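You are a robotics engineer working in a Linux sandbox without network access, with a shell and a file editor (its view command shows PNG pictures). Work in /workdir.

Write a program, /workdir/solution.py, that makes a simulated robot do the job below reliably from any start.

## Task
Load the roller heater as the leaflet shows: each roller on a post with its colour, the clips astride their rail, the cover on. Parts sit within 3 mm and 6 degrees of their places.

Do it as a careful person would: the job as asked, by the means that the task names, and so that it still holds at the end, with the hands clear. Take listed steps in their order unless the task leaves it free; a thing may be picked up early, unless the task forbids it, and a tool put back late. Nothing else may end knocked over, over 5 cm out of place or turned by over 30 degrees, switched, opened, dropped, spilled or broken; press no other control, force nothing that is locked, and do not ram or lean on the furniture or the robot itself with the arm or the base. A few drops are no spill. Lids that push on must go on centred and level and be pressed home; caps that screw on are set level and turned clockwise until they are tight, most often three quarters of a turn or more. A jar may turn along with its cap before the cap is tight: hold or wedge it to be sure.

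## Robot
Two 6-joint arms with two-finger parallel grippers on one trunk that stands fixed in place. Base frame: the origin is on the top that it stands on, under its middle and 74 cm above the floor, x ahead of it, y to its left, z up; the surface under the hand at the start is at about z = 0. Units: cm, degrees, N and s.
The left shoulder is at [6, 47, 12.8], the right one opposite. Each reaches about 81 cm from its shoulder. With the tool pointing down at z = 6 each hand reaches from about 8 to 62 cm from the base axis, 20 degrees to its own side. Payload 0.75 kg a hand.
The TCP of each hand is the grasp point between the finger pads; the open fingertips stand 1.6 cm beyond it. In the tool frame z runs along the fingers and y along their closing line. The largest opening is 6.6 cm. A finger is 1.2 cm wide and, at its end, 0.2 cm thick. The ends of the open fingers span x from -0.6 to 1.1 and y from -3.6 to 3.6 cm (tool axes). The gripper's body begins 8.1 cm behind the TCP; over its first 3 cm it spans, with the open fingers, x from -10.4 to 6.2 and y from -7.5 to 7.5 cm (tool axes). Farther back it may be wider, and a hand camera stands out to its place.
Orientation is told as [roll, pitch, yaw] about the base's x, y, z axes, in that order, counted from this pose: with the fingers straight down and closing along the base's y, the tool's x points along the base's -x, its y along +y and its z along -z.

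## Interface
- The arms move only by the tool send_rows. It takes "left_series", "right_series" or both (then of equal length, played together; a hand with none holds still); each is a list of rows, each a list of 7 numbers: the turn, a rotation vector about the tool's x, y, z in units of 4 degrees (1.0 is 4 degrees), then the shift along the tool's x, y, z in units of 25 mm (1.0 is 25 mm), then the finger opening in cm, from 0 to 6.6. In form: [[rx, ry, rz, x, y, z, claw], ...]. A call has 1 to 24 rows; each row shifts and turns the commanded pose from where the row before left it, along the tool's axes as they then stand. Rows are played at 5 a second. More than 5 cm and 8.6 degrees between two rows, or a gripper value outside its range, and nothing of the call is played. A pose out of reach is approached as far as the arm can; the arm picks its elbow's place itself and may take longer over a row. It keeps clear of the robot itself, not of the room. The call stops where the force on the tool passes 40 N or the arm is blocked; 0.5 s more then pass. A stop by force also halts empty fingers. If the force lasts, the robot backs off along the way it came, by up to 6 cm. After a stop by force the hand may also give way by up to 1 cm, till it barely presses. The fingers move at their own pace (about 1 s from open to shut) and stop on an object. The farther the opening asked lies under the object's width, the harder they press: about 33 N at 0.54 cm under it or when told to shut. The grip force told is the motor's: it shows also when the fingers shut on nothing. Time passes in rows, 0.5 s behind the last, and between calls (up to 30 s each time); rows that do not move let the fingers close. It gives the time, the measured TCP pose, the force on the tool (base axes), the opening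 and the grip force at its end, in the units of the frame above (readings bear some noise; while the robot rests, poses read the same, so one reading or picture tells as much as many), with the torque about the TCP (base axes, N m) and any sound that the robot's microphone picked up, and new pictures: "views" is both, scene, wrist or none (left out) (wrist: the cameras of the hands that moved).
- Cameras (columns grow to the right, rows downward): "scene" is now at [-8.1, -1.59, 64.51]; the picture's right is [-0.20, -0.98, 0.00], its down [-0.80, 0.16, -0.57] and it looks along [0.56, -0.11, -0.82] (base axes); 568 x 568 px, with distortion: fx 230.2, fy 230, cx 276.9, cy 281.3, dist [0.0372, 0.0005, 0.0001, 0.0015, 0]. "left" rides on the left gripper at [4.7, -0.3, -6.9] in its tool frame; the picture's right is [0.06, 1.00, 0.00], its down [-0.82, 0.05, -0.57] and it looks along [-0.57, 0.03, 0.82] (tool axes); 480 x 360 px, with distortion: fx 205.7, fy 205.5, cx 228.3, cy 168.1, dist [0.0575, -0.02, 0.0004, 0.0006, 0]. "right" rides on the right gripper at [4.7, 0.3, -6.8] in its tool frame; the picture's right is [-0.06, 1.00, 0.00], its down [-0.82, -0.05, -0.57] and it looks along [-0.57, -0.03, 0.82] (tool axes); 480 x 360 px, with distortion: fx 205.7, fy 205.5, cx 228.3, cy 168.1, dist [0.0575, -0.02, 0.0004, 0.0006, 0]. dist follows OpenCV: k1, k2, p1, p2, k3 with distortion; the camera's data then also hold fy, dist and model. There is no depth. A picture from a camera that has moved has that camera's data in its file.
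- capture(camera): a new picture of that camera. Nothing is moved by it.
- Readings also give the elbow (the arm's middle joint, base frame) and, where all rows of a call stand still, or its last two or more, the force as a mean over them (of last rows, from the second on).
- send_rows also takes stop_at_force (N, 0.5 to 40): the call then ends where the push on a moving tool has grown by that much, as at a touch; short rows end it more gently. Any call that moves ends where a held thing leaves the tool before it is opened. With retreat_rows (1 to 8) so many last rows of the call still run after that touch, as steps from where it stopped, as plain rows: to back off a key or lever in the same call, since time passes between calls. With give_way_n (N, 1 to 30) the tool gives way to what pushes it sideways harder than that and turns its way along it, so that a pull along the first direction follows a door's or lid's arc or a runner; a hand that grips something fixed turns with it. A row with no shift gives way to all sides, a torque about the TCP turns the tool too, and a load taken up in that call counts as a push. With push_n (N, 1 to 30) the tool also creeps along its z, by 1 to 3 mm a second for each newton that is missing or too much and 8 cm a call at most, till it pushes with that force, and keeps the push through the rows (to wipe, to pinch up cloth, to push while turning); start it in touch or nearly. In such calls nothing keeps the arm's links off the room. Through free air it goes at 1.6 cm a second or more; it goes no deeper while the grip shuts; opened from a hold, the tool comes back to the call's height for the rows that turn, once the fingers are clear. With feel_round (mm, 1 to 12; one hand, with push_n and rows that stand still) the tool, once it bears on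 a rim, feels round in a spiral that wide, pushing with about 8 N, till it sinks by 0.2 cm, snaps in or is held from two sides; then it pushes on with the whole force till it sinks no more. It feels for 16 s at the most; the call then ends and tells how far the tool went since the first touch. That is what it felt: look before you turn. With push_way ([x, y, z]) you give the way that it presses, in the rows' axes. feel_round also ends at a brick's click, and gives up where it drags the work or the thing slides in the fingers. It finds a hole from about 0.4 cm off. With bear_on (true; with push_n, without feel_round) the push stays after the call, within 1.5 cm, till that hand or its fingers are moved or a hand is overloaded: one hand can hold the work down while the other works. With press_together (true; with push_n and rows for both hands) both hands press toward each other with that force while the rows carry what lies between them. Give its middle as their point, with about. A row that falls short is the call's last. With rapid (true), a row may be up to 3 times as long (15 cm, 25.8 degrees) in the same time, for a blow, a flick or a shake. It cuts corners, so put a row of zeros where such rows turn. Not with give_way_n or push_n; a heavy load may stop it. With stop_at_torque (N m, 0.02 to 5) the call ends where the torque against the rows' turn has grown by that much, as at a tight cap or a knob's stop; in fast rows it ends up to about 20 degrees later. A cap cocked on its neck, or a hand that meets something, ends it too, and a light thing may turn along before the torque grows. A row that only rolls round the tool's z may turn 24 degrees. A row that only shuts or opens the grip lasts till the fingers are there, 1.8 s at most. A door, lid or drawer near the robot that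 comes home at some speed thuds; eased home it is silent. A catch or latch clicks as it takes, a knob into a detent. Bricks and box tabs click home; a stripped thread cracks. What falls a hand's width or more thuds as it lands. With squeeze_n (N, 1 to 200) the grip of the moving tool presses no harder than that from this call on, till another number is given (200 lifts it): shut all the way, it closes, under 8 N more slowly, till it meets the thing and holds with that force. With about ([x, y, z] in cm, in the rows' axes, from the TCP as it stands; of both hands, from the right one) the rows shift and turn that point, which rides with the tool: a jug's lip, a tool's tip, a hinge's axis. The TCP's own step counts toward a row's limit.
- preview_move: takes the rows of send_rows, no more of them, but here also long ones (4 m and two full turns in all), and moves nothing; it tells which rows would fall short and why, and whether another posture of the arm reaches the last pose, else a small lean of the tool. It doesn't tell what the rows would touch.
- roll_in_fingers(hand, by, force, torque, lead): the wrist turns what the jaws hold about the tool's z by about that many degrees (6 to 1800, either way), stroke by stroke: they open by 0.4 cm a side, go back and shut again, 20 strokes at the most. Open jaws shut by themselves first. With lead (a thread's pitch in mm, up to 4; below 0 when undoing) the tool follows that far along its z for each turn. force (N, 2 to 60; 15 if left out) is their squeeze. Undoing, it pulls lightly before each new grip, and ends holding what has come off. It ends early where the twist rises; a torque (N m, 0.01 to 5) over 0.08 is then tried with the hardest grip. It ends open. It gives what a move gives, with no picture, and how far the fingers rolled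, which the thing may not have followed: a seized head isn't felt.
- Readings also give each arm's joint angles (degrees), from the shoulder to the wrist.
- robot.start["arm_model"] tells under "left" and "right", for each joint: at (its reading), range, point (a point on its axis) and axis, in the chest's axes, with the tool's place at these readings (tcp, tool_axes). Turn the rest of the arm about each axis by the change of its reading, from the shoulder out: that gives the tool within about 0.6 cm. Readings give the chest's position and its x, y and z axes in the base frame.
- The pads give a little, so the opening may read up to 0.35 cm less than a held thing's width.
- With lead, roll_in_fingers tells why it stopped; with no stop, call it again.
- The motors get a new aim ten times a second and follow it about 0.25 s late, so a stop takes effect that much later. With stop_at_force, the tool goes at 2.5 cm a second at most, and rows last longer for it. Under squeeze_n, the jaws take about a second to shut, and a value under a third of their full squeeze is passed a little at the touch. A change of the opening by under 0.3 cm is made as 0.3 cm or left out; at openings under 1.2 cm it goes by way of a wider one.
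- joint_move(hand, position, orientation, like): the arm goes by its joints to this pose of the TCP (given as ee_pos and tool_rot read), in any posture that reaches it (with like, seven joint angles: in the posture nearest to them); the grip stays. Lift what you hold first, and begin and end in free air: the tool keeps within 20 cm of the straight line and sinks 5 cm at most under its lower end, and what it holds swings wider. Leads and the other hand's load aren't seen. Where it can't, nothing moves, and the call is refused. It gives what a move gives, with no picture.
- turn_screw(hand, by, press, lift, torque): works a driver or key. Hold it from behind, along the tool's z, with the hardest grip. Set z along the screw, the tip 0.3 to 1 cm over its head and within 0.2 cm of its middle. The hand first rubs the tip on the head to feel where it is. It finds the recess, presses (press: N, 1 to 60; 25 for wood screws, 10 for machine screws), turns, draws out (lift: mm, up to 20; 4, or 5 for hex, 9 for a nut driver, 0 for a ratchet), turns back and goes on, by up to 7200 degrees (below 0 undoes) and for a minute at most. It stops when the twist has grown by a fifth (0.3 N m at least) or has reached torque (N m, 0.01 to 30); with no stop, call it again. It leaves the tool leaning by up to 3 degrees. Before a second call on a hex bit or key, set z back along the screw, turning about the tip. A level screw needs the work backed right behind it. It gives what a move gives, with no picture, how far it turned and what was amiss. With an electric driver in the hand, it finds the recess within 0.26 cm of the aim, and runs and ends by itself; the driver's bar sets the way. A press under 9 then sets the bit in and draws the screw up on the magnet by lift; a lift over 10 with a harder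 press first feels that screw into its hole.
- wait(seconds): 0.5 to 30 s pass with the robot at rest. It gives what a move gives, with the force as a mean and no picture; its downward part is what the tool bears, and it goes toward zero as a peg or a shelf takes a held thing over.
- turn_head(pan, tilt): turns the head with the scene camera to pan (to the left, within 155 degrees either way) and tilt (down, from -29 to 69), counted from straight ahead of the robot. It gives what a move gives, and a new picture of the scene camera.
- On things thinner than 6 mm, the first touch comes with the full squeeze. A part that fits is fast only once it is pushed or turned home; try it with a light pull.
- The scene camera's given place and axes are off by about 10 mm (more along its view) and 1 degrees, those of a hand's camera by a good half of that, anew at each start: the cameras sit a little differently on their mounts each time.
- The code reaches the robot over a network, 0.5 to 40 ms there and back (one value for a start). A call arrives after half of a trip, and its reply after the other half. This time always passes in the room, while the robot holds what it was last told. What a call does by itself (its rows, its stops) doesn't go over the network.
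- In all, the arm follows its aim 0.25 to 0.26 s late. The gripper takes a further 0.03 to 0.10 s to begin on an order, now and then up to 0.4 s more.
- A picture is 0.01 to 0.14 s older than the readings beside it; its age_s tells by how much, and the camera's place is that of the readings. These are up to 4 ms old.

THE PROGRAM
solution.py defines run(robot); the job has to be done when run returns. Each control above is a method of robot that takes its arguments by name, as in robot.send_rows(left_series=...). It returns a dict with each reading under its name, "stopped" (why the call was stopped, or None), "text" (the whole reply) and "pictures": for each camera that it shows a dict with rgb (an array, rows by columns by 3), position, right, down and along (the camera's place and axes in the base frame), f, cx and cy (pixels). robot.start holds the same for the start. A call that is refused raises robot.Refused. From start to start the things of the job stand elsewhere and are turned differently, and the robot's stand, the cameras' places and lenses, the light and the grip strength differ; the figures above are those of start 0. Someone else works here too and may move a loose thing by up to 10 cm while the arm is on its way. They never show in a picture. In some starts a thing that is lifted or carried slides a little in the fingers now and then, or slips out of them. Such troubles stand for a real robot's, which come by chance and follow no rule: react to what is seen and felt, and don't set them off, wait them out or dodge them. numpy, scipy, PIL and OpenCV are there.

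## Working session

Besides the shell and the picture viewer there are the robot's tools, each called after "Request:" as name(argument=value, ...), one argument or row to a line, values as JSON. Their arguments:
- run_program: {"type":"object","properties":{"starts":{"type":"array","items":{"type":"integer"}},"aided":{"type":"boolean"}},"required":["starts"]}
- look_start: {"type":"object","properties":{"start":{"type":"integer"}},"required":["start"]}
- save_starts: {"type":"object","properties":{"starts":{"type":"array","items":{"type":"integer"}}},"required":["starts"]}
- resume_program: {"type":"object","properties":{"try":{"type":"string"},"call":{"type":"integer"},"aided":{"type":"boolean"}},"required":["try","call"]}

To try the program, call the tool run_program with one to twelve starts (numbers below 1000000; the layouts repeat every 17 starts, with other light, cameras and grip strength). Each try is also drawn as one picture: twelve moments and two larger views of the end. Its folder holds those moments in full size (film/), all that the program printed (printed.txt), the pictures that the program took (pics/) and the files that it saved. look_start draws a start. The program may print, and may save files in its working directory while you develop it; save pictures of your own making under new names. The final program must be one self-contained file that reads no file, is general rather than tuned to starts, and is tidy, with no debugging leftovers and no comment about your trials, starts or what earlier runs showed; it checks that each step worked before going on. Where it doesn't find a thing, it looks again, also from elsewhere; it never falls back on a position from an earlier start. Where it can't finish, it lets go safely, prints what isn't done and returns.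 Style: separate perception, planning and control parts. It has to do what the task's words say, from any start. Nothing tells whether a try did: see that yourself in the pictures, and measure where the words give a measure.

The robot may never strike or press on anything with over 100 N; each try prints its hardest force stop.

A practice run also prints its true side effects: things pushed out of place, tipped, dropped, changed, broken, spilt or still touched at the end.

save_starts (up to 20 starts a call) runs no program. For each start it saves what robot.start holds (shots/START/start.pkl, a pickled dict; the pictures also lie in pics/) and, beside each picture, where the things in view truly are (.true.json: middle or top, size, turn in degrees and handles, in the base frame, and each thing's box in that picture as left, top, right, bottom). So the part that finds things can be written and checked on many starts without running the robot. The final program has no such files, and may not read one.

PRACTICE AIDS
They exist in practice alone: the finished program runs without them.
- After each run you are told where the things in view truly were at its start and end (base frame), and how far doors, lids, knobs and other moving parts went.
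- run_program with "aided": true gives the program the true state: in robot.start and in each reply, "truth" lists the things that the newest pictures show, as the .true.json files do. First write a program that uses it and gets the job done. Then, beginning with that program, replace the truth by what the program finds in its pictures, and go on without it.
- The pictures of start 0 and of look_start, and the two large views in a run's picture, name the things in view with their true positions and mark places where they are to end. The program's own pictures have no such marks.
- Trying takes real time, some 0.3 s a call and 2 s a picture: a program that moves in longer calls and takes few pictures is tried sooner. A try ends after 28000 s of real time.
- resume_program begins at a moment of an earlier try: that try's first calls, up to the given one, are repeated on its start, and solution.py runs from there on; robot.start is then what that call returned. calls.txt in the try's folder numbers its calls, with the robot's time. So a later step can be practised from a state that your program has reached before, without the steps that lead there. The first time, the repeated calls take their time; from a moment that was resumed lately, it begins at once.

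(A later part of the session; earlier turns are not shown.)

```bash
cd /workdir && wc -l src/*.py && cat src/10_geometry.py src/20_shape.py src/30_things.py
```

```text
   164 src/10_geometry.py
    99 src/20_shape.py
   202 src/30_things.py
   186 src/40_view.py
    57 src/45_search.py
   206 src/50_find.py
    71 src/55_calib.py
   132 src/60_table.py
   274 src/70_plan.py
   247 src/80_arm.py
   465 src/90_job.py
  2103 total
"""Load a hot-roller heater: rollers on their posts, clips on the rail, cover on.

The file has four parts:
  geometry    poses, the arm's kinematics and the shapes of the things
  perception  finding things in pictures and fitting their edges; calibration
  planning    choosing a hand, a grasp and, where no hand reaches both ends, a stopover
  control     moving the arms, picking, seating, checking, and the job itself
Lengths are in cm and angles in degrees. A pose is a 4 x 4 matrix.
"""
import copy
import functools
import itertools
from collections import Counter, namedtuple

import cv2
import numpy as np
from scipy.optimize import least_squares
from scipy.spatial.transform import Rotation

# =============================================================================
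# Geometry
# =============================================================================

X, Y, Z = np.eye(3)
HANDS = ("left", "right")
SIDE = {"left": 1, "right": -1}
TOOL_DOWN = np.diag([-1.0, 1.0, -1.0])


def unit(v):
    return v / np.maximum(np.linalg.norm(v, axis=-1, keepdims=True), 1e-9)


def wrap(angle, period=360):
    return (angle + period / 2) % period - period / 2


def turn(axis, angle):
    """The rotation about axis 0, 1 or 2."""
    c, s = np.cos(np.radians(angle)), np.sin(np.radians(angle))
    i, j = (axis + 1) % 3, (axis + 2) % 3
    R = np.eye(3)
    R[i, i], R[i, j], R[j, i], R[j, j] = c, -s, s, c
    return R


def pose(R=np.eye(3), p=(0, 0, 0)):
    T = np.eye(4)
    T[:3, :3], T[:3, 3] = R, p
    return T


def upright(x, y, z=0.0, yaw=0.0):
    return pose(turn(2, yaw), (x, y, z))


def inverse(T):
    return pose(T[:3, :3].T, -T[:3, :3].T @ T[:3, 3])


def apply(T, points):
    return np.asarray(points, float) @ T[:3, :3].T + T[:3, 3]


def shifted(T, by):
    """One pose, or a stack of them, moved without turning."""
    return T + pose(p=by) - np.eye(4)


def turned_about(T, R, pivot):
    return pose(R, pivot - R @ pivot) @ T


def yaw_of(T):
    return np.degrees(np.arctan2(T[1, 0], T[0, 0]))


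def tilt_of(T):
    return np.degrees(np.arccos(np.clip(T[2, 2], -1, 1)))


def on_table(T):
    return upright(*T[:2, 3], 0, yaw_of(T))


def apart(A, B):
    """The distance between two poses, seen from above."""
    return np.linalg.norm(A[:2, 3] - B[:2, 3])


def from_twist(x):
    """A pose from a rotation vector (radians) and a shift."""
    return pose(Rotation.from_rotvec(x[:3]).as_matrix(), x[3:])


def to_twist(T):
    return np.r_[Rotation.from_matrix(T[:3, :3]).as_rotvec(), T[:3, 3]]


def differ(A, B, distance, angle):
    change = to_twist(inverse(A) @ B)
    return np.linalg.norm(change[3:]) > distance or np.linalg.norm(change[:3]) > np.radians(angle)


def adjoint(T):
    """Carries a small twist from the frame T into the frame that T is given in."""
    R = T[:3, :3]
    return np.block([[R, np.zeros((3, 3))], [np.cross(T[:3, 3], R.T).T, R]])


def spread(turns, shifts):
    """The covariance of a twist with these deviations about and along the axes."""
    return np.diag(np.r_[np.radians(turns) * np.ones(3), np.multiply(shifts, np.ones(3))] ** 2)


# ---- The arm ----------------------------------------------------------------

UPPER_ARM, FOREARM, WRIST_TO_TCP = np.array([6.0, 0.0, 30.0]), 30.0, 19.97
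FLANGE = turn(1, 90)


def shoulder(hand):
    return np.array([6.0, 47.0 * SIDE[hand], 12.8])


def forward_kinematics(hand, q):
    upper = turn(2, q[0]) @ turn(1, q[1])
    fore = upper @ turn(1, q[2] - 90)
    R = fore @ turn(0, q[3]) @ turn(1, q[4]) @ turn(0, q[5]) @ FLANGE
    return pose(R, shoulder(hand) + upper @ UPPER_ARM + fore[:, 0] * FOREARM + R[:, 2] * WRIST_TO_TCP)


def inverse_kinematics(hand, T):
    """The joint angles for one tool pose or for a stack of them; out of reach the arm is straight."""
    wrist = T[..., :3, 3] - T[..., :3, 2] * WRIST_TO_TCP - shoulder(hand)
    x, y, z = np.moveaxis(wrist, -1, 0)
    upper, crook = np.linalg.norm(UPPER_ARM), np.arctan2(UPPER_ARM[0], UPPER_ARM[2])
    bend = np.arccos(np.clip((x * x + y * y + z * z - upper ** 2 - FOREARM ** 2) / (2 * upper * FOREARM), -1, 1))
    rise = np.arctan2(z, np.hypot(x, y)) + np.arctan2(FOREARM * np.sin(bend), upper + FOREARM * np.cos(bend))
    a1, dip = np.arctan2(y, x), bend - rise
    ahead = np.stack([np.cos(a1) * np.cos(dip), np.sin(a1) * np.cos(dip), -np.sin(dip)], -1)
    across = np.stack([-np.sin(a1), np.cos(a1), 0 * a1], -1)
    M = np.stack([ahead, across, np.cross(ahead, across)], -2) @ T[..., :3, :3] @ FLANGE.T
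    return np.degrees(np.stack([a1, np.pi / 2 - crook - rise, bend + crook,
                                np.arctan2(M[..., 1, 0], -M[..., 2, 0]),
                                np.arccos(np.clip(M[..., 0, 0], -1, 1)),
                                np.arctan2(M[..., 0, 1], M[..., 0, 2])], -1))


def tool_pose(position, yaw=0.0, pitch=0.0):
    """Fingers down, turned by yaw, then pitched so that they point away from the camera's side."""
    return pose(turn(2, yaw) @ turn(1, -pitch) @ TOOL_DOWN, position)


def read_tool_pose(reply, hand):
    R = Rotation.from_euler("xyz", reply[hand + "_tool_rot"], degrees=True).as_matrix()
    return pose(R @ TOOL_DOWN, reply[hand + "_ee_pos"])


def read_camera_pose(picture):
    u, _, vt = np.linalg.svd(np.array([picture["right"], picture["down"], picture["along"]]).T)
    return pose(u @ vt, picture["position"])


# ---- Shapes -----------------------------------------------------------------

STUFFS = ("nothing", "purple", "pink", "green", "yellow", "maroon", "dark", "white", "metal", "clear")
NOTHING, PURPLE, PINK, GREEN, YELLOW, MAROON, DARK, WHITE, METAL, CLEAR = range(len(STUFFS))
ANYTHING = tuple(range(len(STUFFS)))


class Shape:
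    """Solids, which may hide each other, and points on their edges, to be matched to a picture.

    An edge point shows on the outline if the outline's normal lies between its two face
    normals. Rounding is the radius that the edge is rounded with; slack is how far it may
    lie off its place, for edges of loose parts.
    """

    def __init__(self):
        self.boxes, self.cylinders, self.edges = [], [], []

    def edge(self, points, along, face_a, face_b, stuff, rounding=0.0, beyond=ANYTHING, side=0, slack=0.0):
        n = len(points)
        vectors = [np.broadcast_to(np.asarray(v, float), (n, 3)) for v in (points, along, face_a, face_b)]
        allowed = np.isin(ANYTHING, beyond) & (np.array(ANYTHING) != stuff)
        self.edges.append((*vectors, np.full(n, stuff), np.full(n, rounding), np.tile(allowed, (n, 1)),
                           np.full(n, side), np.full(n, slack)))

    def line(self, a, b, count, *faces_and_stuff, **more):
        a, b = np.array(a, float), np.array(b, float)
        self.edge(a + (np.arange(count)[:, None] + 0.5) / count * (b - a), unit(b - a), *faces_and_stuff, **more)

    def circle(self, centre, radius, count, face, stuff, **more):
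        angle = np.arange(count) * 2 * np.pi / count
        out = np.stack([np.cos(angle), np.sin(angle), 0 * angle], 1)
        self.edge(centre + out * radius, np.cross(Z, out), out, face, stuff, **more)

    def flanks(self, x, y, z0, z1, radius, count, stuff, **more):
        for side in (-1, 1):
            self.line((x, y, z0), (x, y, z1), count, 0 * Z, 0 * Z, stuff, rounding=radius, side=side, **more)

    def cylinder(self, x, y, z0, z1, radius, stuff):
        self.cylinders.append((x, y, z0, z1, radius, stuff))

    def box(self, centre, half, stuff, spacing=None, rounding=0.0, R=np.eye(3), **more):
        centre, half = np.array(centre, float), np.array(half, float)
        self.boxes.append((centre, half, R, stuff))
        for i, sign_a, sign_b in itertools.product(range(3), (-1, 1), (-1, 1)) if spacing else ():
            j, k = (i + 1) % 3, (i + 2) % 3
            a, b = sign_a * R[:, j], sign_b * R[:, k]
            round_by = 0.0 if min(a[2], b[2]) < -0.99 else rounding
            middle = centre + a * (half[j] - round_by) + b * (half[k] - round_by)
            reach = R[:, i] * (half[i] - rounding)
            self.line(middle - reach, middle + reach, int(np.ceil(2 * half[i] / spacing)), a, b, stuff,
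                      rounding=round_by, **more)

    def finish(self):
        (self.points, self.along, self.face_a, self.face_b, self.stuff, self.rounding, self.allowed,
         self.side, self.slack) = (np.concatenate(column) for column in zip(*self.edges))
        self.edges_only = not self.boxes and not self.cylinders
        self.boxes = [np.array(column) for column in zip(*self.boxes)]
        self.cylinders = np.array(self.cylinders).reshape(-1, 6).T
        opaque = self.points[self.stuff != CLEAR]
        self.middle = (opaque.min(0) + opaque.max(0)) / 2
        self.radius = 1.15 * np.linalg.norm(opaque - self.middle, axis=1).max()
        return self

    def outline(self, eye):
        """The edge points as seen from eye, their outward normals, and which may be on the outline."""
        normal = unit(np.cross(self.along, self.points - eye))
        outward = np.sign((normal * (self.face_a + self.face_b)).sum(1))
        normal *= np.where(self.side, self.side, outward)[:, None]
        shows = ((normal * self.face_a).sum(1) > -0.02) & ((normal * self.face_b).sum(1) > -0.02)
        return self.points + normal * self.rounding[:, None], normal, shows

    def cast(self, eye, through):
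        """How far each ray from eye through a point goes, and the stuff that it meets."""
        rays = unit(through - eye)
        enter, leave = [np.full((len(rays), 1), 1e6)], [np.full((len(rays), 1), 2e6)]
        stuffs = [[NOTHING]]
        with np.errstate(all="ignore"):
            if self.boxes:
                centre, half, R, stuff = self.boxes
                origin = np.einsum("bi,bij->bj", eye - centre, R)
                slope = 1 / (rays @ R.transpose(1, 0, 2).reshape(3, -1)).reshape(len(rays), len(R), 3)
                middle, span = -origin * slope, half * np.abs(slope)
                enter.append((middle - span).max(2))
                leave.append((middle + span).min(2))
                stuffs.append(stuff)
            x, y, z0, z1, radius, stuff = self.cylinders
            origin = np.stack([eye[0] - x, eye[1] - y])
            a, b = (rays[:, :2] ** 2).sum(1, keepdims=True), rays[:, :2] @ origin
            root = np.sqrt(b * b - a * ((origin ** 2).sum(0) - radius ** 2))
            low, high = (z0 - eye[2]) / rays[:, 2:], (z1 - eye[2]) / rays[:, 2:]
            enter.append(np.maximum((-b - root) / a, np.minimum(low, high)))
            leave.append(np.minimum((-b + root) / a, np.maximum(low, high)))
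            stuffs.append(stuff.astype(int))
            enter, leave = np.hstack(enter), np.hstack(leave)
            enter = np.where((enter < leave) & (enter > 0), enter, np.inf)
        return enter.min(1), np.concatenate(stuffs)[enter.argmin(1)]


# ---- The things of the job --------------------------------------------------
# Each has its origin in the middle of its foot. The heater's x points to the clip rail,
# a clip's x runs across its rail, and the cover's x runs along its handle.

RIM_TOP, DECK_TOP, RAIL_TOP, POST_TOP = 4.3, 5.0, 7.2, 9.6
RAIL_X, ROLLER_HEIGHT, CLIP_SHOULDER, COVER_TOP = 10.4, 6.2, 2.24, 8.2
POST_RADIUS = {PURPLE: 1.0, PINK: 0.72, GREEN: 0.47}


def roller_shape(colour, radius):
    shape, low, high, top = Shape(), 0.53, ROLLER_HEIGHT - 0.55, ROLLER_HEIGHT
    shape.cylinder(0, 0, 0, low, 0.97 * radius, WHITE)
    shape.cylinder(0, 0, low, high, 0.98 * radius, colour)
    shape.cylinder(0, 0, high, top, radius, WHITE)
    shape.cylinder(0, 0, top, top + 0.01, 0.484 * radius, colour)
    shape.circle(top * Z, 0.484 * radius, 32, 0 * Z, colour)
    shape.circle(top * Z, radius, 28, Z, WHITE, beyond=[NOTHING])
    shape.circle(high * Z, radius, 40, 0 * Z, WHITE, beyond=[colour])
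    shape.circle(low * Z, 0.98 * radius, 40, 0 * Z, colour)
    shape.flanks(0, 0, low + 0.2, high - 0.3, 0.98 * radius, 16, colour)
    return shape.finish()


def clip_shape():
    shape = Shape()

    def slab(a, b, half_thick, half_long, y=0.0):
        a, b = np.array([a[0], y, a[1]]), np.array([b[0], y, b[1]])
        along = unit(b - a)
        shape.box((a + b) / 2, (np.linalg.norm(b - a) / 2 + 0.12, half_long, half_thick), YELLOW, spacing=0.24,
                  R=np.c_[along, Y, np.cross(along, Y)])

    slab((-0.49, 2.53), (0.49, 2.53), 0.16, 1.2)
    for s in (-1, 1):
        slab((s * 0.49, 2.53), (s * 1.06, 1.71), 0.16, 1.2)
        slab((s * 1.06, 1.71), (s * 1.06, 0.89), 0.16, 1.2)
        slab((s * 0.45, 2.63), (s * 0.8, 3.72), 0.125, 0.79)
        for y in np.linspace(-0.99, 0.99, 4):
            slab((s * 1.06, 0.89), (s * 0.57, 0.19), 0.16, 0.21, y)
    return shape.finish()


def cover_shape():
    shape = Shape()
    shape.box((0, 0, COVER_TOP + 1.0), (3.52, 0.78, 1.0), MAROON, spacing=0.21, rounding=0.21)
    half, wall, top = np.array([13.22, 7.2, 0]), 0.14, 8.07 * Z
    for out in (X, Y, -X, -Y):
        along = np.cross(Z, out)
        middle, reach = out * half, along * (half - 0.5)
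        shape.box(middle + (top - wall * out) / 2, np.abs(along * half + (top + wall * out) / 2), CLEAR)
        for offset, faces in ((top, (out, Z)), (0, (out, -Z)), (-wall * out, (-out, -Z))):
            shape.line(middle + offset - reach, middle + offset + reach, int(np.abs(reach).sum() / 0.25), *faces, CLEAR)
    return shape.finish()


Grasp = namedtuple("Grasp", "tool pinch width makeshift")
ALL_ROUND = range(-175, 180, 10)


def grasps(width, depth, height, yaw=0, pitches=(0, 8, 16, 24)):
    """Tool poses in a part's frame that pinch it at that height, that far from the TCP along the fingers.

    Grasps from all round are makeshift: they serve only to put the part down somewhere else.
    """
    pinch, tools = np.array([0.28, 0, depth]), [tool_pose((0, 0, 0), yaw, pitch) for pitch in pitches]
    return [Grasp(shifted(tool, height * Z - apply(tool, pinch)), pinch, width, pitches is ALL_ROUND) for tool in tools]


class Kind:
    """A sort of part.

    blocks      its bulk, as (half x, half y, radius, top) of rounded prisms
    entry       the height over its seat at which it meets its post, rail or deck
    rests       the ways that it can lie on the table, other than upright
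    resistance  the force that it may take to get past the entry
    lean        the tilt on its seat beyond which it is set right
    easy        the hand's tilt at its seat that costs 1 in a plan
    shows_at    about the height of its coloured middle, however it has fallen
    turns       the turns about its axis that leave it as it is
    """

    def __init__(self, name, stuff, shape, blocks, grasps, entry, rests=(), resistance=7, lean=3.5, easy=35):
        self.name, self.stuff, self.shape, self.blocks = name, stuff, shape, np.array(blocks, float)
        self.grasps, self.entry, self.resistance, self.lean, self.easy = grasps, entry, resistance, lean, easy
        self.round, self.shows_at = not self.blocks[:, :2].any(), 1.3 if rests else shape.middle[2]
        self.turns = np.array([upright(0, 0, 0, angle) for angle in range(0, 360, 10 if self.round else 180)])
        lying = [pose(R, -R @ shape.middle) for R in rests]
        self.rests = [shifted(T, -self.span(T)[0] * Z) for T in lying]

    def corners(self, place):
        """Points that mark out the part's bulk."""
        ring = np.array([turn(2, angle)[:, 0] for angle in range(0, 360, 30)])
        bulk = [np.sign(ring.round(3)) * [half_x, half_y, 0] + radius * ring + z * Z
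                for (half_x, half_y, radius, top), low in zip(self.blocks, (0, self.blocks[0, 3])) for z in (low, top)]
        return apply(place, np.concatenate(bulk))

    def span(self, place):
        """The heights of the part's lowest and highest points."""
        heights = self.corners(place)[:, 2]
        return heights.min(), heights.max()


def roller_kind(name, colour, radius):
    width, height = 2 * radius - 0.17, ROLLER_HEIGHT - 2.1
    return Kind(name, colour, roller_shape(colour, radius), [(0, 0, radius, ROLLER_HEIGHT)],
                grasps(width, 1.7, height) + grasps(width, 1.15, height, 0, ALL_ROUND), POST_TOP - DECK_TOP,
                rests=[turn(1, 90)])


ROLLERS = LARGE, MEDIUM, SMALL = (roller_kind("large purple roller", PURPLE, 1.85),
                                  roller_kind("medium pink roller", PINK, 1.415),
                                  roller_kind("small green roller", GREEN, 1.125))
CLIP = Kind("clip", YELLOW, clip_shape(), [(1.22, 1.2, 0, 2.4), (0.95, 0.8, 0, 3.85)],
            grasps(1.65, 0.42, 3.8, 90) + grasps(2.3, 1.2, 2.25, 0, ALL_ROUND) + grasps(2.3, 1.4, 1.45, 90, ALL_ROUND),
            RAIL_TOP - DECK_TOP, rests=[turn(0, 90), turn(1, 98)], resistance=26, easy=18)
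COVER = Kind("cover", MAROON, cover_shape(), [(13.3, 7.3, 0, COVER_TOP), (3.5, 0.8, 0, COVER_TOP + 2)],
             grasps(1.45, 1.1, COVER_TOP + 1.1), DECK_TOP - RIM_TOP, lean=1.2)
KINDS = (*ROLLERS, CLIP, COVER)  # in the leaflet's order

# What goes where, in the heater's frame.
SLOTS = ([(LARGE, upright(-10.2 + 5.0 * k, 3.5, DECK_TOP)) for k in range(4)]
         + [(MEDIUM, upright(-10.6 + 3.8 * k, -3.8, DECK_TOP)) for k in range(3)]
         + [(SMALL, upright(0.5 + 3.1 * k, -3.8, DECK_TOP)) for k in range(3)]
         + [(CLIP, upright(RAIL_X, -4.5 + 3.0 * k, DECK_TOP)) for k in range(4)]
         + [(COVER, upright(0, 0, RIM_TOP))])


@functools.lru_cache(maxsize=4)
def heater_shape(loaded=frozenset()):
    shape = Shape()
    shape.box((0, 0, RIM_TOP / 2), (13.5, 7.5, RIM_TOP / 2), WHITE)
    shape.box((0, 0, (RIM_TOP + DECK_TOP) / 2), (12.9, 6.9, (DECK_TOP - RIM_TOP) / 2), DARK, spacing=0.45,
              rounding=0.26, beyond=[NOTHING, WHITE])
    shape.box((RAIL_X, 0, (DECK_TOP + RAIL_TOP) / 2), (0.26, 6.1, (RAIL_TOP - DECK_TOP) / 2 - 0.02), WHITE,
              spacing=0.45, rounding=0.05, beyond=[DARK])
    for k in range(-2, 3):
        shape.box((RAIL_X, 3.02 * k, DECK_TOP + 0.4), (0.79, 0.145, 0.4), WHITE, spacing=0.2, rounding=0.05,
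                  beyond=[DARK])
    for slot, (kind, seat) in enumerate(SLOTS):
        x, y, z = seat[:3, 3]
        if kind.round and slot in loaded:
            for _, _, low, high, radius, stuff in kind.shape.cylinders.T:
                shape.cylinder(x, y, z + low, z + high, radius + 0.1 * (low < ROLLER_HEIGHT), stuff)
            shape.circle((x, y, z + ROLLER_HEIGHT), -radius, 12, 0 * Z, WHITE, slack=0.2)  # the rim's inner edge
        elif kind.round:
            ring, post = kind.blocks[0, 2] + 0.16, POST_RADIUS[kind.stuff]
            shape.cylinder(x, y, z, z + 0.02, ring, kind.stuff)
            shape.cylinder(x, y, z, POST_TOP, post + 0.03, METAL)
            shape.circle(seat[:3, 3] + 0.02 * Z, ring, 28, 0 * Z, kind.stuff, beyond=[DARK])
            shape.flanks(x, y, z + 2.5, POST_TOP - 0.7, post, 4, METAL, beyond=[DARK])
        elif kind is CLIP and slot in loaded:
            for half_x, half_y, _, top in kind.blocks:
                shape.box((x, y, z + top / 2), (half_x + 0.1, half_y + 0.1, top / 2), YELLOW)
    return shape.finish()


# ---- The hand ---------------------------------------------------------------

TIP_NEAR, TIP_FAR = np.array([0.81, 0.03, 1.78]), np.array([-0.18, 0.0, 1.69])
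OUTER_EDGE, INNER_EDGE = np.array([0.188, 0.483, -1.0]), np.array([-0.369, 0.103, -1.0])


def on_finger(points, side, opening):
    return (np.asarray(points) + opening / 2 * Y) * [1, side, 1]


def finger_shape(opening):
    """The edges of both fingers that the hand's camera sees."""
    shape = Shape()
    for side in (-1, 1):
        near, far, outer, inner = on_finger([TIP_NEAR, TIP_FAR, TIP_NEAR + 3 * OUTER_EDGE,
                                             TIP_FAR + 3.7 * INNER_EDGE], side, opening)
        shape.line(near, outer, 20, X + Z, X + Z, DARK)
        shape.line(near, far, 7, -side * Y, -side * Y, DARK)
        shape.line(far, inner, 24, -side * Y - X, -side * Y - X, DARK)
    return shape.finish()


def finger_outline(side, opening):
    """A polygon round all that one finger may hide from the hand's camera."""
    knee, root = TIP_NEAR + 3.9 * OUTER_EDGE, TIP_FAR + 10.5 * INNER_EDGE
    return on_finger([root, TIP_FAR, TIP_NEAR, knee, knee + [0.3, 14, 0], root + 14 * Y], side, opening)


# Points a little outside the hand's body, for clearance checks: the fingers' rail, the camera, a bracket, the wrist.
HAND_BODY = np.array([*itertools.product((-2.6, 2.6), np.linspace(-7.8, 7.8, 7), [-6.7]),
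                      *((x, y, z) for x, z in ((4.0, -7.0), (5.6, -6.3), (6.8, -7.6)) for y in (-1.2, 1.2)),
                      *((x, y, z) for x, z in ((-6, -10), (-10.9, -8.7), (-12.5, -11.2)) for y in (-2.6, 0, 2.6)),
                      *itertools.product((-4, 4), (-3.5, 3.5), (-12, -17, -22))])


@functools.lru_cache(maxsize=None)
def hand_points(opening):
    """Points on the fingers and round the hand's body."""
    points = list(HAND_BODY)
    for back, side in itertools.product((0, 0.6, 1.2, 1.8, 2.4, 3, 3.6, 4.4, 5.2, 6, 7.5), (-1, 1)):
        xs = np.linspace(max(TIP_FAR[0] - 0.4 * back, -2.6), min(TIP_NEAR[0] + 0.05 * back * (back + 1), 2.7), 3)
        ys = (back * INNER_EDGE[1], min(0.12 + 0.44 * back, 2.7))
        points += [on_finger((x, y, 1.75 - back), side, opening) for x in xs for y in ys]
    return np.array(points)
```

```bash
cd /workdir && cat src/40_view.py src/45_search.py src/50_find.py
```

```text
# =============================================================================
# Perception
# =============================================================================

# Hue range and the saturation over which a colour fades in.
HUES = {PURPLE: (258, 314, 0.15, 0.4), PINK: (318, 368, 0.1, 0.3), GREEN: (135, 205, 0.15, 0.4),
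        YELLOW: (28, 64, 0.42, 0.9), MAROON: (294, 366, 0.12, 0.35)}
TINTS = {PURPLE: (0.25, -0.8, 0.55), PINK: (0.65, -0.75, 0.1), GREEN: (-0.8, 0.45, 0.35)}  # away from grey


def ramp(value, low, high):
    return np.clip((value - low) / (high - low), 0, 1)


def likeness(rgb, stuff):
    """How much each pixel of a two-dimensional array looks like that stuff."""
    if stuff == CLEAR:
        return (rgb[..., 2] - rgb[..., 1]) / 25
    if stuff not in HUES:
        return np.log(rgb.mean(-1) + 10) * (-2 if stuff == DARK else 2)
    hue, saturation, value = np.moveaxis(cv2.cvtColor(rgb, cv2.COLOR_RGB2HSV), -1, 0)
    first, last, pale, full = HUES[stuff]
    inside = (last - first) / 2 - np.abs(wrap(hue - (first + last) / 2))
    colourful = ramp(saturation * value, 4, 12) * ramp(saturation, 0.08, 0.2)
    if stuff == YELLOW:  # wood is as yellow only where it is paler
        saturation = saturation + 0.016 * (hue - 32)
    like = ramp(inside, -3, 5) * ramp(saturation, pale, full) * colourful
    return like - np.log(rgb[..., 1] / 150 + 0.1) if stuff == MAROON else like


class View:
    """An undistorted picture, the camera's pose, and how far that pose may be off."""

    def __init__(self, picture, camera, doubt):
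        height, width = picture["rgb"].shape[:2]
        self.focal = np.array([picture["f"], picture.get("fy", picture["f"])], float)
        self.centre = np.array([picture["cx"], picture["cy"]], float)
        K = np.array([[self.focal[0], 0, self.centre[0]], [0, self.focal[1], self.centre[1]], [0, 0, 1]])
        u, v = cv2.initUndistortRectifyMap(K, np.array(picture.get("dist", [0.0] * 5), float), None, K,
                                           (width, height), cv2.CV_32FC1)
        self.rgb = cv2.remap(picture["rgb"].astype(np.float32), u, v, cv2.INTER_CUBIC,
                             borderMode=cv2.BORDER_REPLICATE).clip(0, 255)
        self.blind = ((u < 1) | (v < 1) | (u > width - 2) | (v > height - 2)).astype(np.float32)
        self.camera, self.doubt, self.maps = camera, doubt, {}

    @property
    def eye(self):
        return self.camera[:3, 3]

    def project(self, points):
        seen = apply(inverse(self.camera), points)
        return seen[..., :2] / np.maximum(seen[..., 2:], 0.05) * self.focal + self.centre

    def unproject(self, pixels, height):
        """Where the rays through these pixels meet a level plane."""
        flat = (np.asarray(pixels, float) - self.centre) / self.focal
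        rays = np.concatenate([flat, np.ones_like(flat[..., :1])], -1) @ self.camera[:3, :3].T
        return self.eye + rays * (height - self.eye[2]) / np.minimum(rays[..., 2:], -1e-3)

    def sample(self, image, pixels, outside=0.0):
        pixels = np.clip(pixels, -1e4, 1e4).astype(np.float32)
        return cv2.remap(image, pixels[..., 0], pixels[..., 1], cv2.INTER_LINEAR,
                         borderMode=cv2.BORDER_CONSTANT, borderValue=outside)

    def hidden(self, pixels):
        return self.sample(self.blind, pixels, outside=1.0) > 0.01

    def map_of(self, stuff):
        if stuff not in self.maps:
            self.maps[stuff] = likeness(cv2.GaussianBlur(self.rgb, (0, 0), 0.7), stuff)
        return self.maps[stuff]

    def mask(self, outline, margin=3, convex=False):
        """Leave out what lies within this outline of points, or within their hull."""
        pixels = np.clip(self.project(outline), -3000, 3000).round().astype(np.int32)
        pixels = cv2.convexHull(pixels) if convex else pixels
        cv2.fillPoly(self.blind, [pixels], 1.0)
        cv2.polylines(self.blind, [pixels], True, 1.0, 2 * margin)

    def without(self, stuff, things):
        """A copy that leaves out where these things, given as (shape, pose), look like that stuff."""
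        alike = [other for other in HUES if HUES[other][0] < HUES[stuff][1] and HUES[stuff][0] < HUES[other][1]]
        height, width = self.blind.shape
        through = self.unproject(np.stack(np.meshgrid(np.arange(1, width, 3), np.arange(1, height, 3)), -1), 0.0)
        shows = np.zeros(through.shape[:2], np.float32)
        for shape, place in things:
            seen = shape.cast(apply(inverse(place), self.eye), apply(inverse(place), through.reshape(-1, 3)))[1]
            shows[np.isin(seen, alike).reshape(shows.shape)] = 1
        view = copy.copy(self)
        view.blind = np.maximum(self.blind, cv2.resize(cv2.dilate(shows, np.ones((3, 3))), (width, height)))
        return view

    def unveil(self, points):
        """Stretch the contrast so that these points, seen through the milky cover, span dark to white."""
        pixels = self.project(points)[None]
        colours = self.sample(self.rgb, pixels)[~self.hidden(pixels)]
        if len(colours) > 20:
            dark, white = np.percentile(colours, (5, 92), axis=0).astype(np.float32)
            self.rgb, self.maps = (55 + 160 * (self.rgb - dark) / np.maximum(white - dark, 30)).clip(0, 255), {}


class Fit:
    """A shape matched to the edges in a view, from a guessed pose and that guess's covariance."""

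    PIXEL_NOISE = 0.8

    def __init__(self, view, shape, guess, doubt, reaches=(10, 6, 4, 2.5), others=()):
        self.view, self.shape, self.pose, self.others = view, shape, guess, others
        carry = adjoint(inverse(guess) @ view.camera)
        prior = np.linalg.inv(doubt + carry @ view.doubt @ carry.T)
        for reach in reaches:
            self.find_edges(reach)
            for _ in range(4):
                miss, slope = self.misses()
                weight = 1 / (1 + (4 * miss / reach) ** 2) / self.PIXEL_NOISE ** 2
                self.information = slope.T @ (slope * weight[:, None])
                pull = slope.T @ (weight * miss) + prior @ to_twist(inverse(guess) @ self.pose)
                self.pose = self.pose @ from_twist(-np.linalg.solve(self.information + prior, pull))
        self.covariance = np.linalg.inv(self.information + prior)
        self.support = int((np.abs(self.misses()[0]) < 1.0).sum())
        self.share = self.support / max(self.expected, 1)

    def good(self, support, share):
        return self.support >= support and self.share >= share

    def visible_edges(self):
        """The edge points that should show, with their pixels and their outward directions there."""
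        view, shape = self.view, self.shape
        eye = apply(inverse(self.pose), view.eye)
        points, normals, shows = shape.outline(eye)
        pixels = view.project(apply(self.pose, points))
        index = np.flatnonzero(shows & ~view.hidden(pixels[None])[0])
        points, normals, pixels = points[index], normals[index], pixels[index]
        distance = np.linalg.norm(points - eye, axis=1)
        step = normals * (2.0 * distance / view.focal[0])[:, None]
        inner, outer = shape.cast(eye, points - step)[1], shape.cast(eye, points + step)[1]
        keep = ((inner == shape.stuff[index]) | shape.edges_only) & shape.allowed[index, outer]
        for other, place in self.others:
            into = inverse(place) @ self.pose
            for probe in (points - step, points + step):
                depth, stuff = other.cast(apply(into, eye), apply(into, probe))
                keep &= (depth > distance) & (stuff != shape.stuff[index])
        along = unit(view.project(apply(self.pose, points + 0.01 * shape.along[index])) - pixels)
        out = along[:, ::-1] * [1, -1]
        out *= np.sign(((view.project(apply(self.pose, points + 0.01 * normals)) - pixels) * out).sum(1))[:, None]
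        return index[keep], pixels[keep], out[keep]

    def find_edges(self, reach):
        """Search across each visible edge for the step where its stuff ends."""
        index, pixels, out = self.visible_edges()
        self.expected, self.index, self.found, self.out = len(index), index, pixels, out
        if not len(index):
            return
        steps = np.arange(-reach - 2.5, reach + 2.51, 0.5)
        lines = pixels[:, None] + steps[:, None] * out[:, None]
        along = (out[:, ::-1] * [1, -1])[:, None]
        profile = sum(self.view.sample(self.view.rgb, lines + k * along) for k in (-1, 0, 1)) / 3
        profile = cv2.GaussianBlur(profile, (9, 1), 1.4)
        cue = np.zeros(profile.shape[:2], np.float32)
        stuffs = self.shape.stuff[index]
        for stuff in np.unique(stuffs):
            cue[stuffs == stuff] = likeness(profile[stuffs == stuff], stuff)
        jump = np.linalg.norm(profile[:, 2:-4] - profile[:, 4:-2], axis=2)
        drop = ramp(cue[:, :-6] - cue[:, 6:], 0.03, 0.4)
        hidden = self.view.hidden(lines)
        drop[hidden[:, :-6] | hidden[:, 6:]] = 0
        before, here, after = jump[:, :-2], jump[:, 1:-1], jump[:, 2:]
        steps = steps[4:-4]
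        strength = np.where((here >= before) & (here >= after), here * drop[:, 1:-1], 0)
        best = np.arange(len(index)), (np.sqrt(strength) * np.exp(-0.5 * (steps / reach) ** 2)).argmax(1)
        offset = steps[best[1]] + 0.25 * (before - after)[best] / np.minimum((before - 2 * here + after)[best], -1e-6)
        keep = strength[best] > np.where(stuffs == CLEAR, 1.2, 2.5)
        self.index, self.found, self.out = index[keep], (pixels + offset[:, None] * out)[keep], out[keep]

    def misses(self):
        """By how many pixels each edge is missed, and how that changes with a twist of the shape."""
        T = inverse(self.view.camera) @ self.pose
        points = self.shape.outline(inverse(T)[:3, 3])[0][self.index]
        seen = apply(T, points)
        flat, scaled = seen[:, :2] / seen[:, 2:], self.out * self.view.focal
        miss = ((flat * self.view.focal + self.view.centre - self.found) * self.out).sum(1)
        pull = np.c_[scaled, -(scaled * flat).sum(1)] / seen[:, 2:] @ T[:3, :3]
        leeway = np.hypot(1, self.shape.slack[self.index] * self.view.focal[0] / seen[:, 2])
        return miss / leeway, np.c_[np.cross(points, pull), pull] / leeway[:, None]


def grid(radius, step):
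    """Level shifts within a disc."""
    ticks = np.arange(-(radius // step), radius // step + 1) * step
    x, y = np.meshgrid(ticks, ticks)
    inside = np.hypot(x, y) <= radius + 1e-6
    return np.c_[x[inside], y[inside], 0 * x[inside]]


def match(view, shape, T, shifts, stuffs, others=()):
    """How well the shape's patches of these stuffs agree with the view, at each shift from T.

    Where one of the other things shows the same stuff, the view tells nothing.
    """
    eye = apply(inverse(T), view.eye)
    toward = unit(shape.middle - eye)
    across = unit(np.cross(toward, [0.6, 0.8, 0.01]))
    ticks = np.linspace(-shape.radius, shape.radius, 25)
    through = shape.middle + np.stack(np.meshgrid(ticks, ticks), -1).reshape(-1, 2) @ [across, np.cross(toward, across)]
    depth, seen = shape.cast(eye, through)
    points = np.where((seen != NOTHING)[:, None], eye + unit(through - eye) * depth[:, None], through)
    solid = ((seen != NOTHING) & (seen != CLEAR)).reshape(25, 25).astype(np.uint8)
    near = cv2.dilate(solid, np.ones((5, 5))).ravel() > 0
    for other, place in others:
        near &= ~np.isin(other.cast(apply(inverse(place), view.eye), apply(inverse(place) @ T, through))[1], stuffs)
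    if not near.any():
        return np.zeros(len(shifts))
    points, seen = points[near], seen[near]
    pixels = view.project(apply(T, points) + shifts[:, None])
    open_to_view = ~view.hidden(pixels)
    weight = open_to_view / np.maximum(open_to_view.sum(1, keepdims=True), 1)
    score = 0
    for stuff in stuffs:
        value, wanted = view.sample(view.map_of(stuff), pixels), (seen == stuff).astype(float)
        mean, share = (weight * value).sum(1), weight @ wanted
        variances = ((weight * value ** 2).sum(1) - mean ** 2 + 0.005) * (share - share ** 2 + 0.002)
        score = score + ((weight * value) @ wanted - mean * share) / np.sqrt(variances)
    return score / len(stuffs) * np.sqrt(ramp(open_to_view.mean(1), 0.0, 0.6))


def best_shifts(view, shape, starts, shifts, stuffs, count):
    """The best few (score, pose), trying each of the starting poses at each of the shifts."""
    best = []
    for T in starts:
        score = match(view, shape, T, shifts, stuffs)
        best.append((score.max(), shifted(T, shifts[score.argmax()])))
    return sorted(best, key=lambda entry: -entry[0])[:count]


def search(view, shape, starts, radius, step, stuffs, count=1):
    return best_shifts(view, shape, starts, grid(radius, step), stuffs, count)


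def turned(T, angles):
    """The pose turned about the vertical through its origin, by each of the angles."""
    return [pose(turn(2, angle) @ T[:3, :3], T[:3, 3]) for angle in angles]


FOOT = 0.5  # about the height at which a loose part stands, on a tray or on the table


def spots(view, stuff, height, radius, ring=None, length=0.0, least=0.3, count=12):
    """Where at that height a disc or a bar of the stuff shows, with none of it in a ring round it."""
    step = 0.2
    x, y = np.meshgrid(np.arange(0, 66, step), np.arange(-70, 70, step))
    pixels = view.project(np.stack([x, y, np.full_like(x, height)], -1))
    value = view.sample(view.map_of(stuff), pixels) * ~view.hidden(pixels)
    offsets = np.stack(np.meshgrid(*2 * [np.arange(-30, 31) * step]), -1)
    yaws, scores = np.arange(0, 180, 15 if length else 180), []
    for yaw in yaws:
        along, across = np.moveaxis(np.abs(offsets @ turn(2, yaw)[:2, :2]), -1, 0)
        distance = np.hypot(np.maximum(along - length / 2, 0), across)
        kernel = (distance <= radius) / (distance <= radius).sum()
        if ring:
            band = (distance >= ring[0]) & (distance <= ring[1])
            kernel = kernel - 1.3 * band / band.sum()
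        scores.append(cv2.filter2D(value, -1, kernel))
    score, found = np.max(scores, 0), []
    while len(found) < count and score.max() > least:
        cell = np.unravel_index(score.argmax(), score.shape)
        found.append((x[cell], y[cell], yaws[np.argmax([each[cell] for each in scores])]))
        score[np.hypot(x - x[cell], y - y[cell]) < 1.8 + length] = 0
    return found


def fit_heater(view, loaded, guess, doubt=spread((0.05, 0.05, 0.3), (0.1, 0.1, 0.03)), reaches=(8, 5, 4, 3)):
    fit = Fit(view, heater_shape(loaded), guess, doubt, reaches)
    return fit if fit.good(10, 0.6) else None


def find_heater(view, loaded, near=None, radius=32.0, swing=180):
    """Search for the heater round a pose, or on the whole table."""
    shape, stuffs = heater_shape(loaded), (DARK, PURPLE, PINK, GREEN)
    starts = turned(upright(30, 0) if near is None else near, np.arange(-swing, swing, 10) + 5)
    rough = search(view, shape, starts, radius, min(2.0, radius / 5), stuffs, count=4)
    fine = [search(view, shape, turned(T, (-6, -3, 0, 3, 6)), 2.0, 0.4, stuffs)[0] for _, T in rough]
    for score, T in sorted(fine, key=lambda entry: -entry[0])[:2]:
        fit = fit_heater(view, loaded, T, spread((0.05, 0.05, 3), (1, 1, 0.03)), (12, 9, 6, 4, 3, 2.5))
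        if score > 0.2 and fit and fit.support >= 70:
            return fit
    return None


def part_doubt(kind, shift, tilt, swing):
    return spread((tilt, tilt, 0.001 if kind.round else swing), shift)


def scored_fit(view, kind, guess, doubt, reaches, others):
    fit = Fit(view, kind.shape, guess, doubt, reaches, others)
    fit.score = match(view, kind.shape, fit.pose, np.zeros((1, 3)), [kind.stuff], others)[0]
    return fit


def fit_part(view, kind, guess, shift=0.3, tilt=0.3, swing=3.0, reaches=(6, 4, 3, 2.5), others=()):
    """Fit a part that should be within about that shift, tilt and turn of the guess."""
    fit = scored_fit(view, kind, guess, part_doubt(kind, shift, tilt, swing), reaches, others)
    return fit if fit.good(25, 0.4) and fit.score > 0.4 else None


def merit(fit):
    return fit.score + fit.share if fit else 0.0


def best_of(fits):
    return max(filter(None, fits), key=merit, default=None)


def find_near(view, kind, guess, radius, swing, others):
    step = 4 if kind is COVER else 12
    starts = [guess] if kind.round else turned(guess, np.arange(-(swing // step), swing // step + 1) * step)
    rough = search(view.without(kind.stuff, others), kind.shape, starts, radius, max(0.15, radius / 12), [kind.stuff], 3)
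    tilt = 0.3 if tilt_of(guess) < 1 else 3
    return best_of(fit_part(view, kind, T, tilt=tilt, swing=6, others=others) for score, T in rough if score > 0.35)


def find_part(view, kind, guess, radius, swing=0, others=()):
    """Search for a part within a radius and a turn of the guess. A clip is tried crosswise too: it looks much alike."""
    fit = find_near(view, kind, guess, radius, swing, others)
    crosswise = kind is CLIP and find_near(view, kind, guess @ upright(0, 0, 0, 90), radius, max(swing, 24), others)
    return crosswise if merit(crosswise) > merit(fit) + 0.1 else fit


def find_seated(view, kind, seat, others):
    """A part on its seat, or some way up its post or rail."""
    play = 0.25 if kind is COVER else 0.1
    return best_of(fit_part(view, kind, shifted(seat, rise * Z), (play, play, 0.3), 0.6 * kind.lean, 2, others=others)
                   for rise in np.arange(0, kind.entry + 0.3, 0.5))


def find_held(view, kind, tool, grasp, others):
    """A part between the fingers, which may have slid or swivelled there."""
    def fit_at(T):
        return fit_part(view, kind, T, 0.25, 2.5, 2.5, (8, 6, 4, 3, 2.5), others)

    fit = fit_at(tool @ inverse(grasp.tool))
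    if fit and fit.score > 0.55 and fit.share > 0.6 and not (kind.round and grasp.makeshift):
        return fit
    slides = grid(1.5, 0.25)[:, :2] @ tool[:3, [0, 2]].T
    swivelled = [tool @ turned_about(inverse(grasp.tool), turn(1, angle), grasp.pinch) for angle in range(-48, 49, 6)]
    return best_of([fit, *(fit_at(T) for _, T in best_shifts(view, kind.shape, swivelled, slides, [kind.stuff], 6))])


def handle_spots(view, foot):
    return spots(view, MAROON, foot + COVER_TOP + 1.3, 0.7, (2.2, 3.0), 5.6, 0.5, 3)


def find_standing(view, kind):
    """The poses of all parts of a kind that stand on the table or on a tray, and how doubtful each is."""
    if kind.round:
        size, radius, swing = kind.blocks[0, 2], 0.4, 0
        places = spots(view, kind.stuff, FOOT + ROLLER_HEIGHT, 0.42 * size, (0.62 * size, 0.92 * size), least=0.2)
    elif kind is CLIP:
        places, radius, swing = spots(view, YELLOW, FOOT + 2.2, 1.1, least=0.5), 1.0, 48
    else:
        places, radius, swing = handle_spots(view, FOOT), 1.5, 12
    found = []
    for x, y, yaw in places:
        fit = find_part(view, kind, upright(x, y, FOOT, yaw), radius, swing)
        if fit and fit.score > 0.55 and fit.share > 0.5 and -1.6 < fit.pose[2, 3] - FOOT < 1.0:
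            middle = apply(fit.pose, kind.shape.middle)
            x, y, _ = view.unproject(view.project(middle), FOOT + kind.shape.middle[2])
            found.append((upright(x, y, FOOT, yaw_of(fit.pose)), np.trace(fit.covariance[3:, 3:])))
    return found


def find_stains(view, kind, floor):
    """Points at which a part may lie, any way up, on a floor of that height."""
    height = floor + kind.shows_at
    places = handle_spots(view, floor) if kind is COVER else spots(view, kind.stuff, height, 0.7, least=0.55)
    return [np.array([x, y, height]) for x, y, _ in places]


def top_evidence(view, kind, place):
    """How plainly a roller shows a tinted disc, not a dark bore, within the white rim where this pose has its top."""
    evidence, ring = 0.0, kind.blocks[0, 2] * np.array([turn(2, angle)[:, 0] for angle in range(0, 360, 20)])
    for height, out in ((0, -1), (ROLLER_HEIGHT, 1)):
        pixels = view.project(apply(place, np.array([0.2 * ring, 0.75 * ring]) + height * Z))
        middle, rim = np.log(np.median(view.sample(view.rgb, pixels), 1) + 5)
        tinted = ramp((middle - rim) @ TINTS[kind.stuff], 0.08, 0.15)
        hollow = (1 - tinted) * ramp((rim - middle).mean(), 0.5, 0.9)
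        facing = out * place[:3, 2] @ unit(view.eye - apply(place, height * Z))
        evidence += out * (tinted - hollow) * ramp(facing, 0.12, 0.4) * (1 - view.hidden(pixels).mean())
    return evidence


def right_way_up(views, kind, place, needed):
    """The pose, turned end over end if it is a roller's and the views give that much evidence for it."""
    if kind.round and sum(top_evidence(view, kind, place) for view in views) < -needed:
        return place @ pose(turn(0, 180), ROLLER_HEIGHT * Z)
    return place


def triangulate(views, stuff, near):
    """The middle of the patch of that stuff that the views share round a point."""
    points = near + grid(4.0, 0.25) + np.arange(max(0.8 - near[2], -6), 8, 0.25)[:, None, None] * Z
    votes = np.zeros(points.shape[:2])
    for view in views:
        patches = np.where(view.blind > 0, 0.3, view.map_of(stuff)).astype(np.float32)
        votes = votes + view.sample(cv2.GaussianBlur(patches, (0, 0), 4), view.project(points))
    return points[votes >= 0.9 * votes.max()].mean(0) if votes.max() > 0.45 * len(views) else None


def attitudes(kind):
    """Rotations that cover all ways that a part may lie."""
    count = np.arange(160 if kind.round else 110)
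    tilts = np.degrees(np.arccos(1 - 2 * count / count[-1]))
    return [turn(2, 137.5 * k) @ turn(1, tilt) @ turn(2, spin) for k, tilt in zip(count, tilts)
            for spin in range(0, 180, 180 if kind.round else 20) if kind.rests or tilt < 50]


def fit_jointly(views, kind, guess, others):
    """Fit a part to several views at once. Returns how well it agrees with them, and its pose."""
    carry = adjoint(pose(p=kind.shape.middle))
    loose = carry @ part_doubt(kind, 0.4, 6, 6) @ carry.T
    for reach in (8, 8, 6, 5, 4, 3):
        fits = [Fit(view, kind.shape, guess, loose, [reach], others) for view in views]
        weights = [np.linalg.inv(fit.covariance + spread(0.3, 0.08)) for fit in fits]
        pull = sum(weight @ to_twist(inverse(guess) @ fit.pose) for weight, fit in zip(weights, fits))
        guess = guess @ from_twist(np.linalg.solve(sum(weights), pull))
    fits = [scored_fit(view, kind, guess, spread(0.3, 0.05), [3], others) for view in views]
    return np.average([merit(fit) for fit in fits], weights=[fit.expected + 1 for fit in fits]) / 2, guess


def find_fallen(views, kind, near, others):
    """The pose of a part that lies any way round a point, from several views, or None."""
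    middle = triangulate(views, kind.stuff, near)
    if middle is None:
        return None
    guesses, shifts = [pose(R, middle - R @ kind.shape.middle) for R in attitudes(kind)], grid(0.6, 0.3)
    guesses.sort(key=lambda T: -sum(match(view, kind.shape, T, shifts, [kind.stuff]).max() for view in views))
    for _ in range(2):
        agreement, place = max((fit_jointly(views, kind, T, others) for T in guesses[:16]), key=lambda entry: entry[0])
        guesses = [turned_about(place, place[:3, :3] @ R @ place[:3, :3].T, apply(place, kind.shape.middle))
                   for R in (turn(0, 0), turn(0, 180), turn(2, 90))]
    sunk = max(-kind.span(place)[0], 0)
    return shifted(right_way_up(views, kind, place, 0), sunk * Z) if agreement > 0.6 and sunk < 1.5 else None


def looks_like_wood(view, points):
    pixels = view.project(points)
    hue, saturation, value = np.moveaxis(cv2.cvtColor(view.sample(view.rgb, pixels), cv2.COLOR_RGB2HSV), -1, 0)
    return (hue > 15) & (hue < 50) & (saturation > 0.27) & (value > 60) & ~view.hidden(pixels)
```

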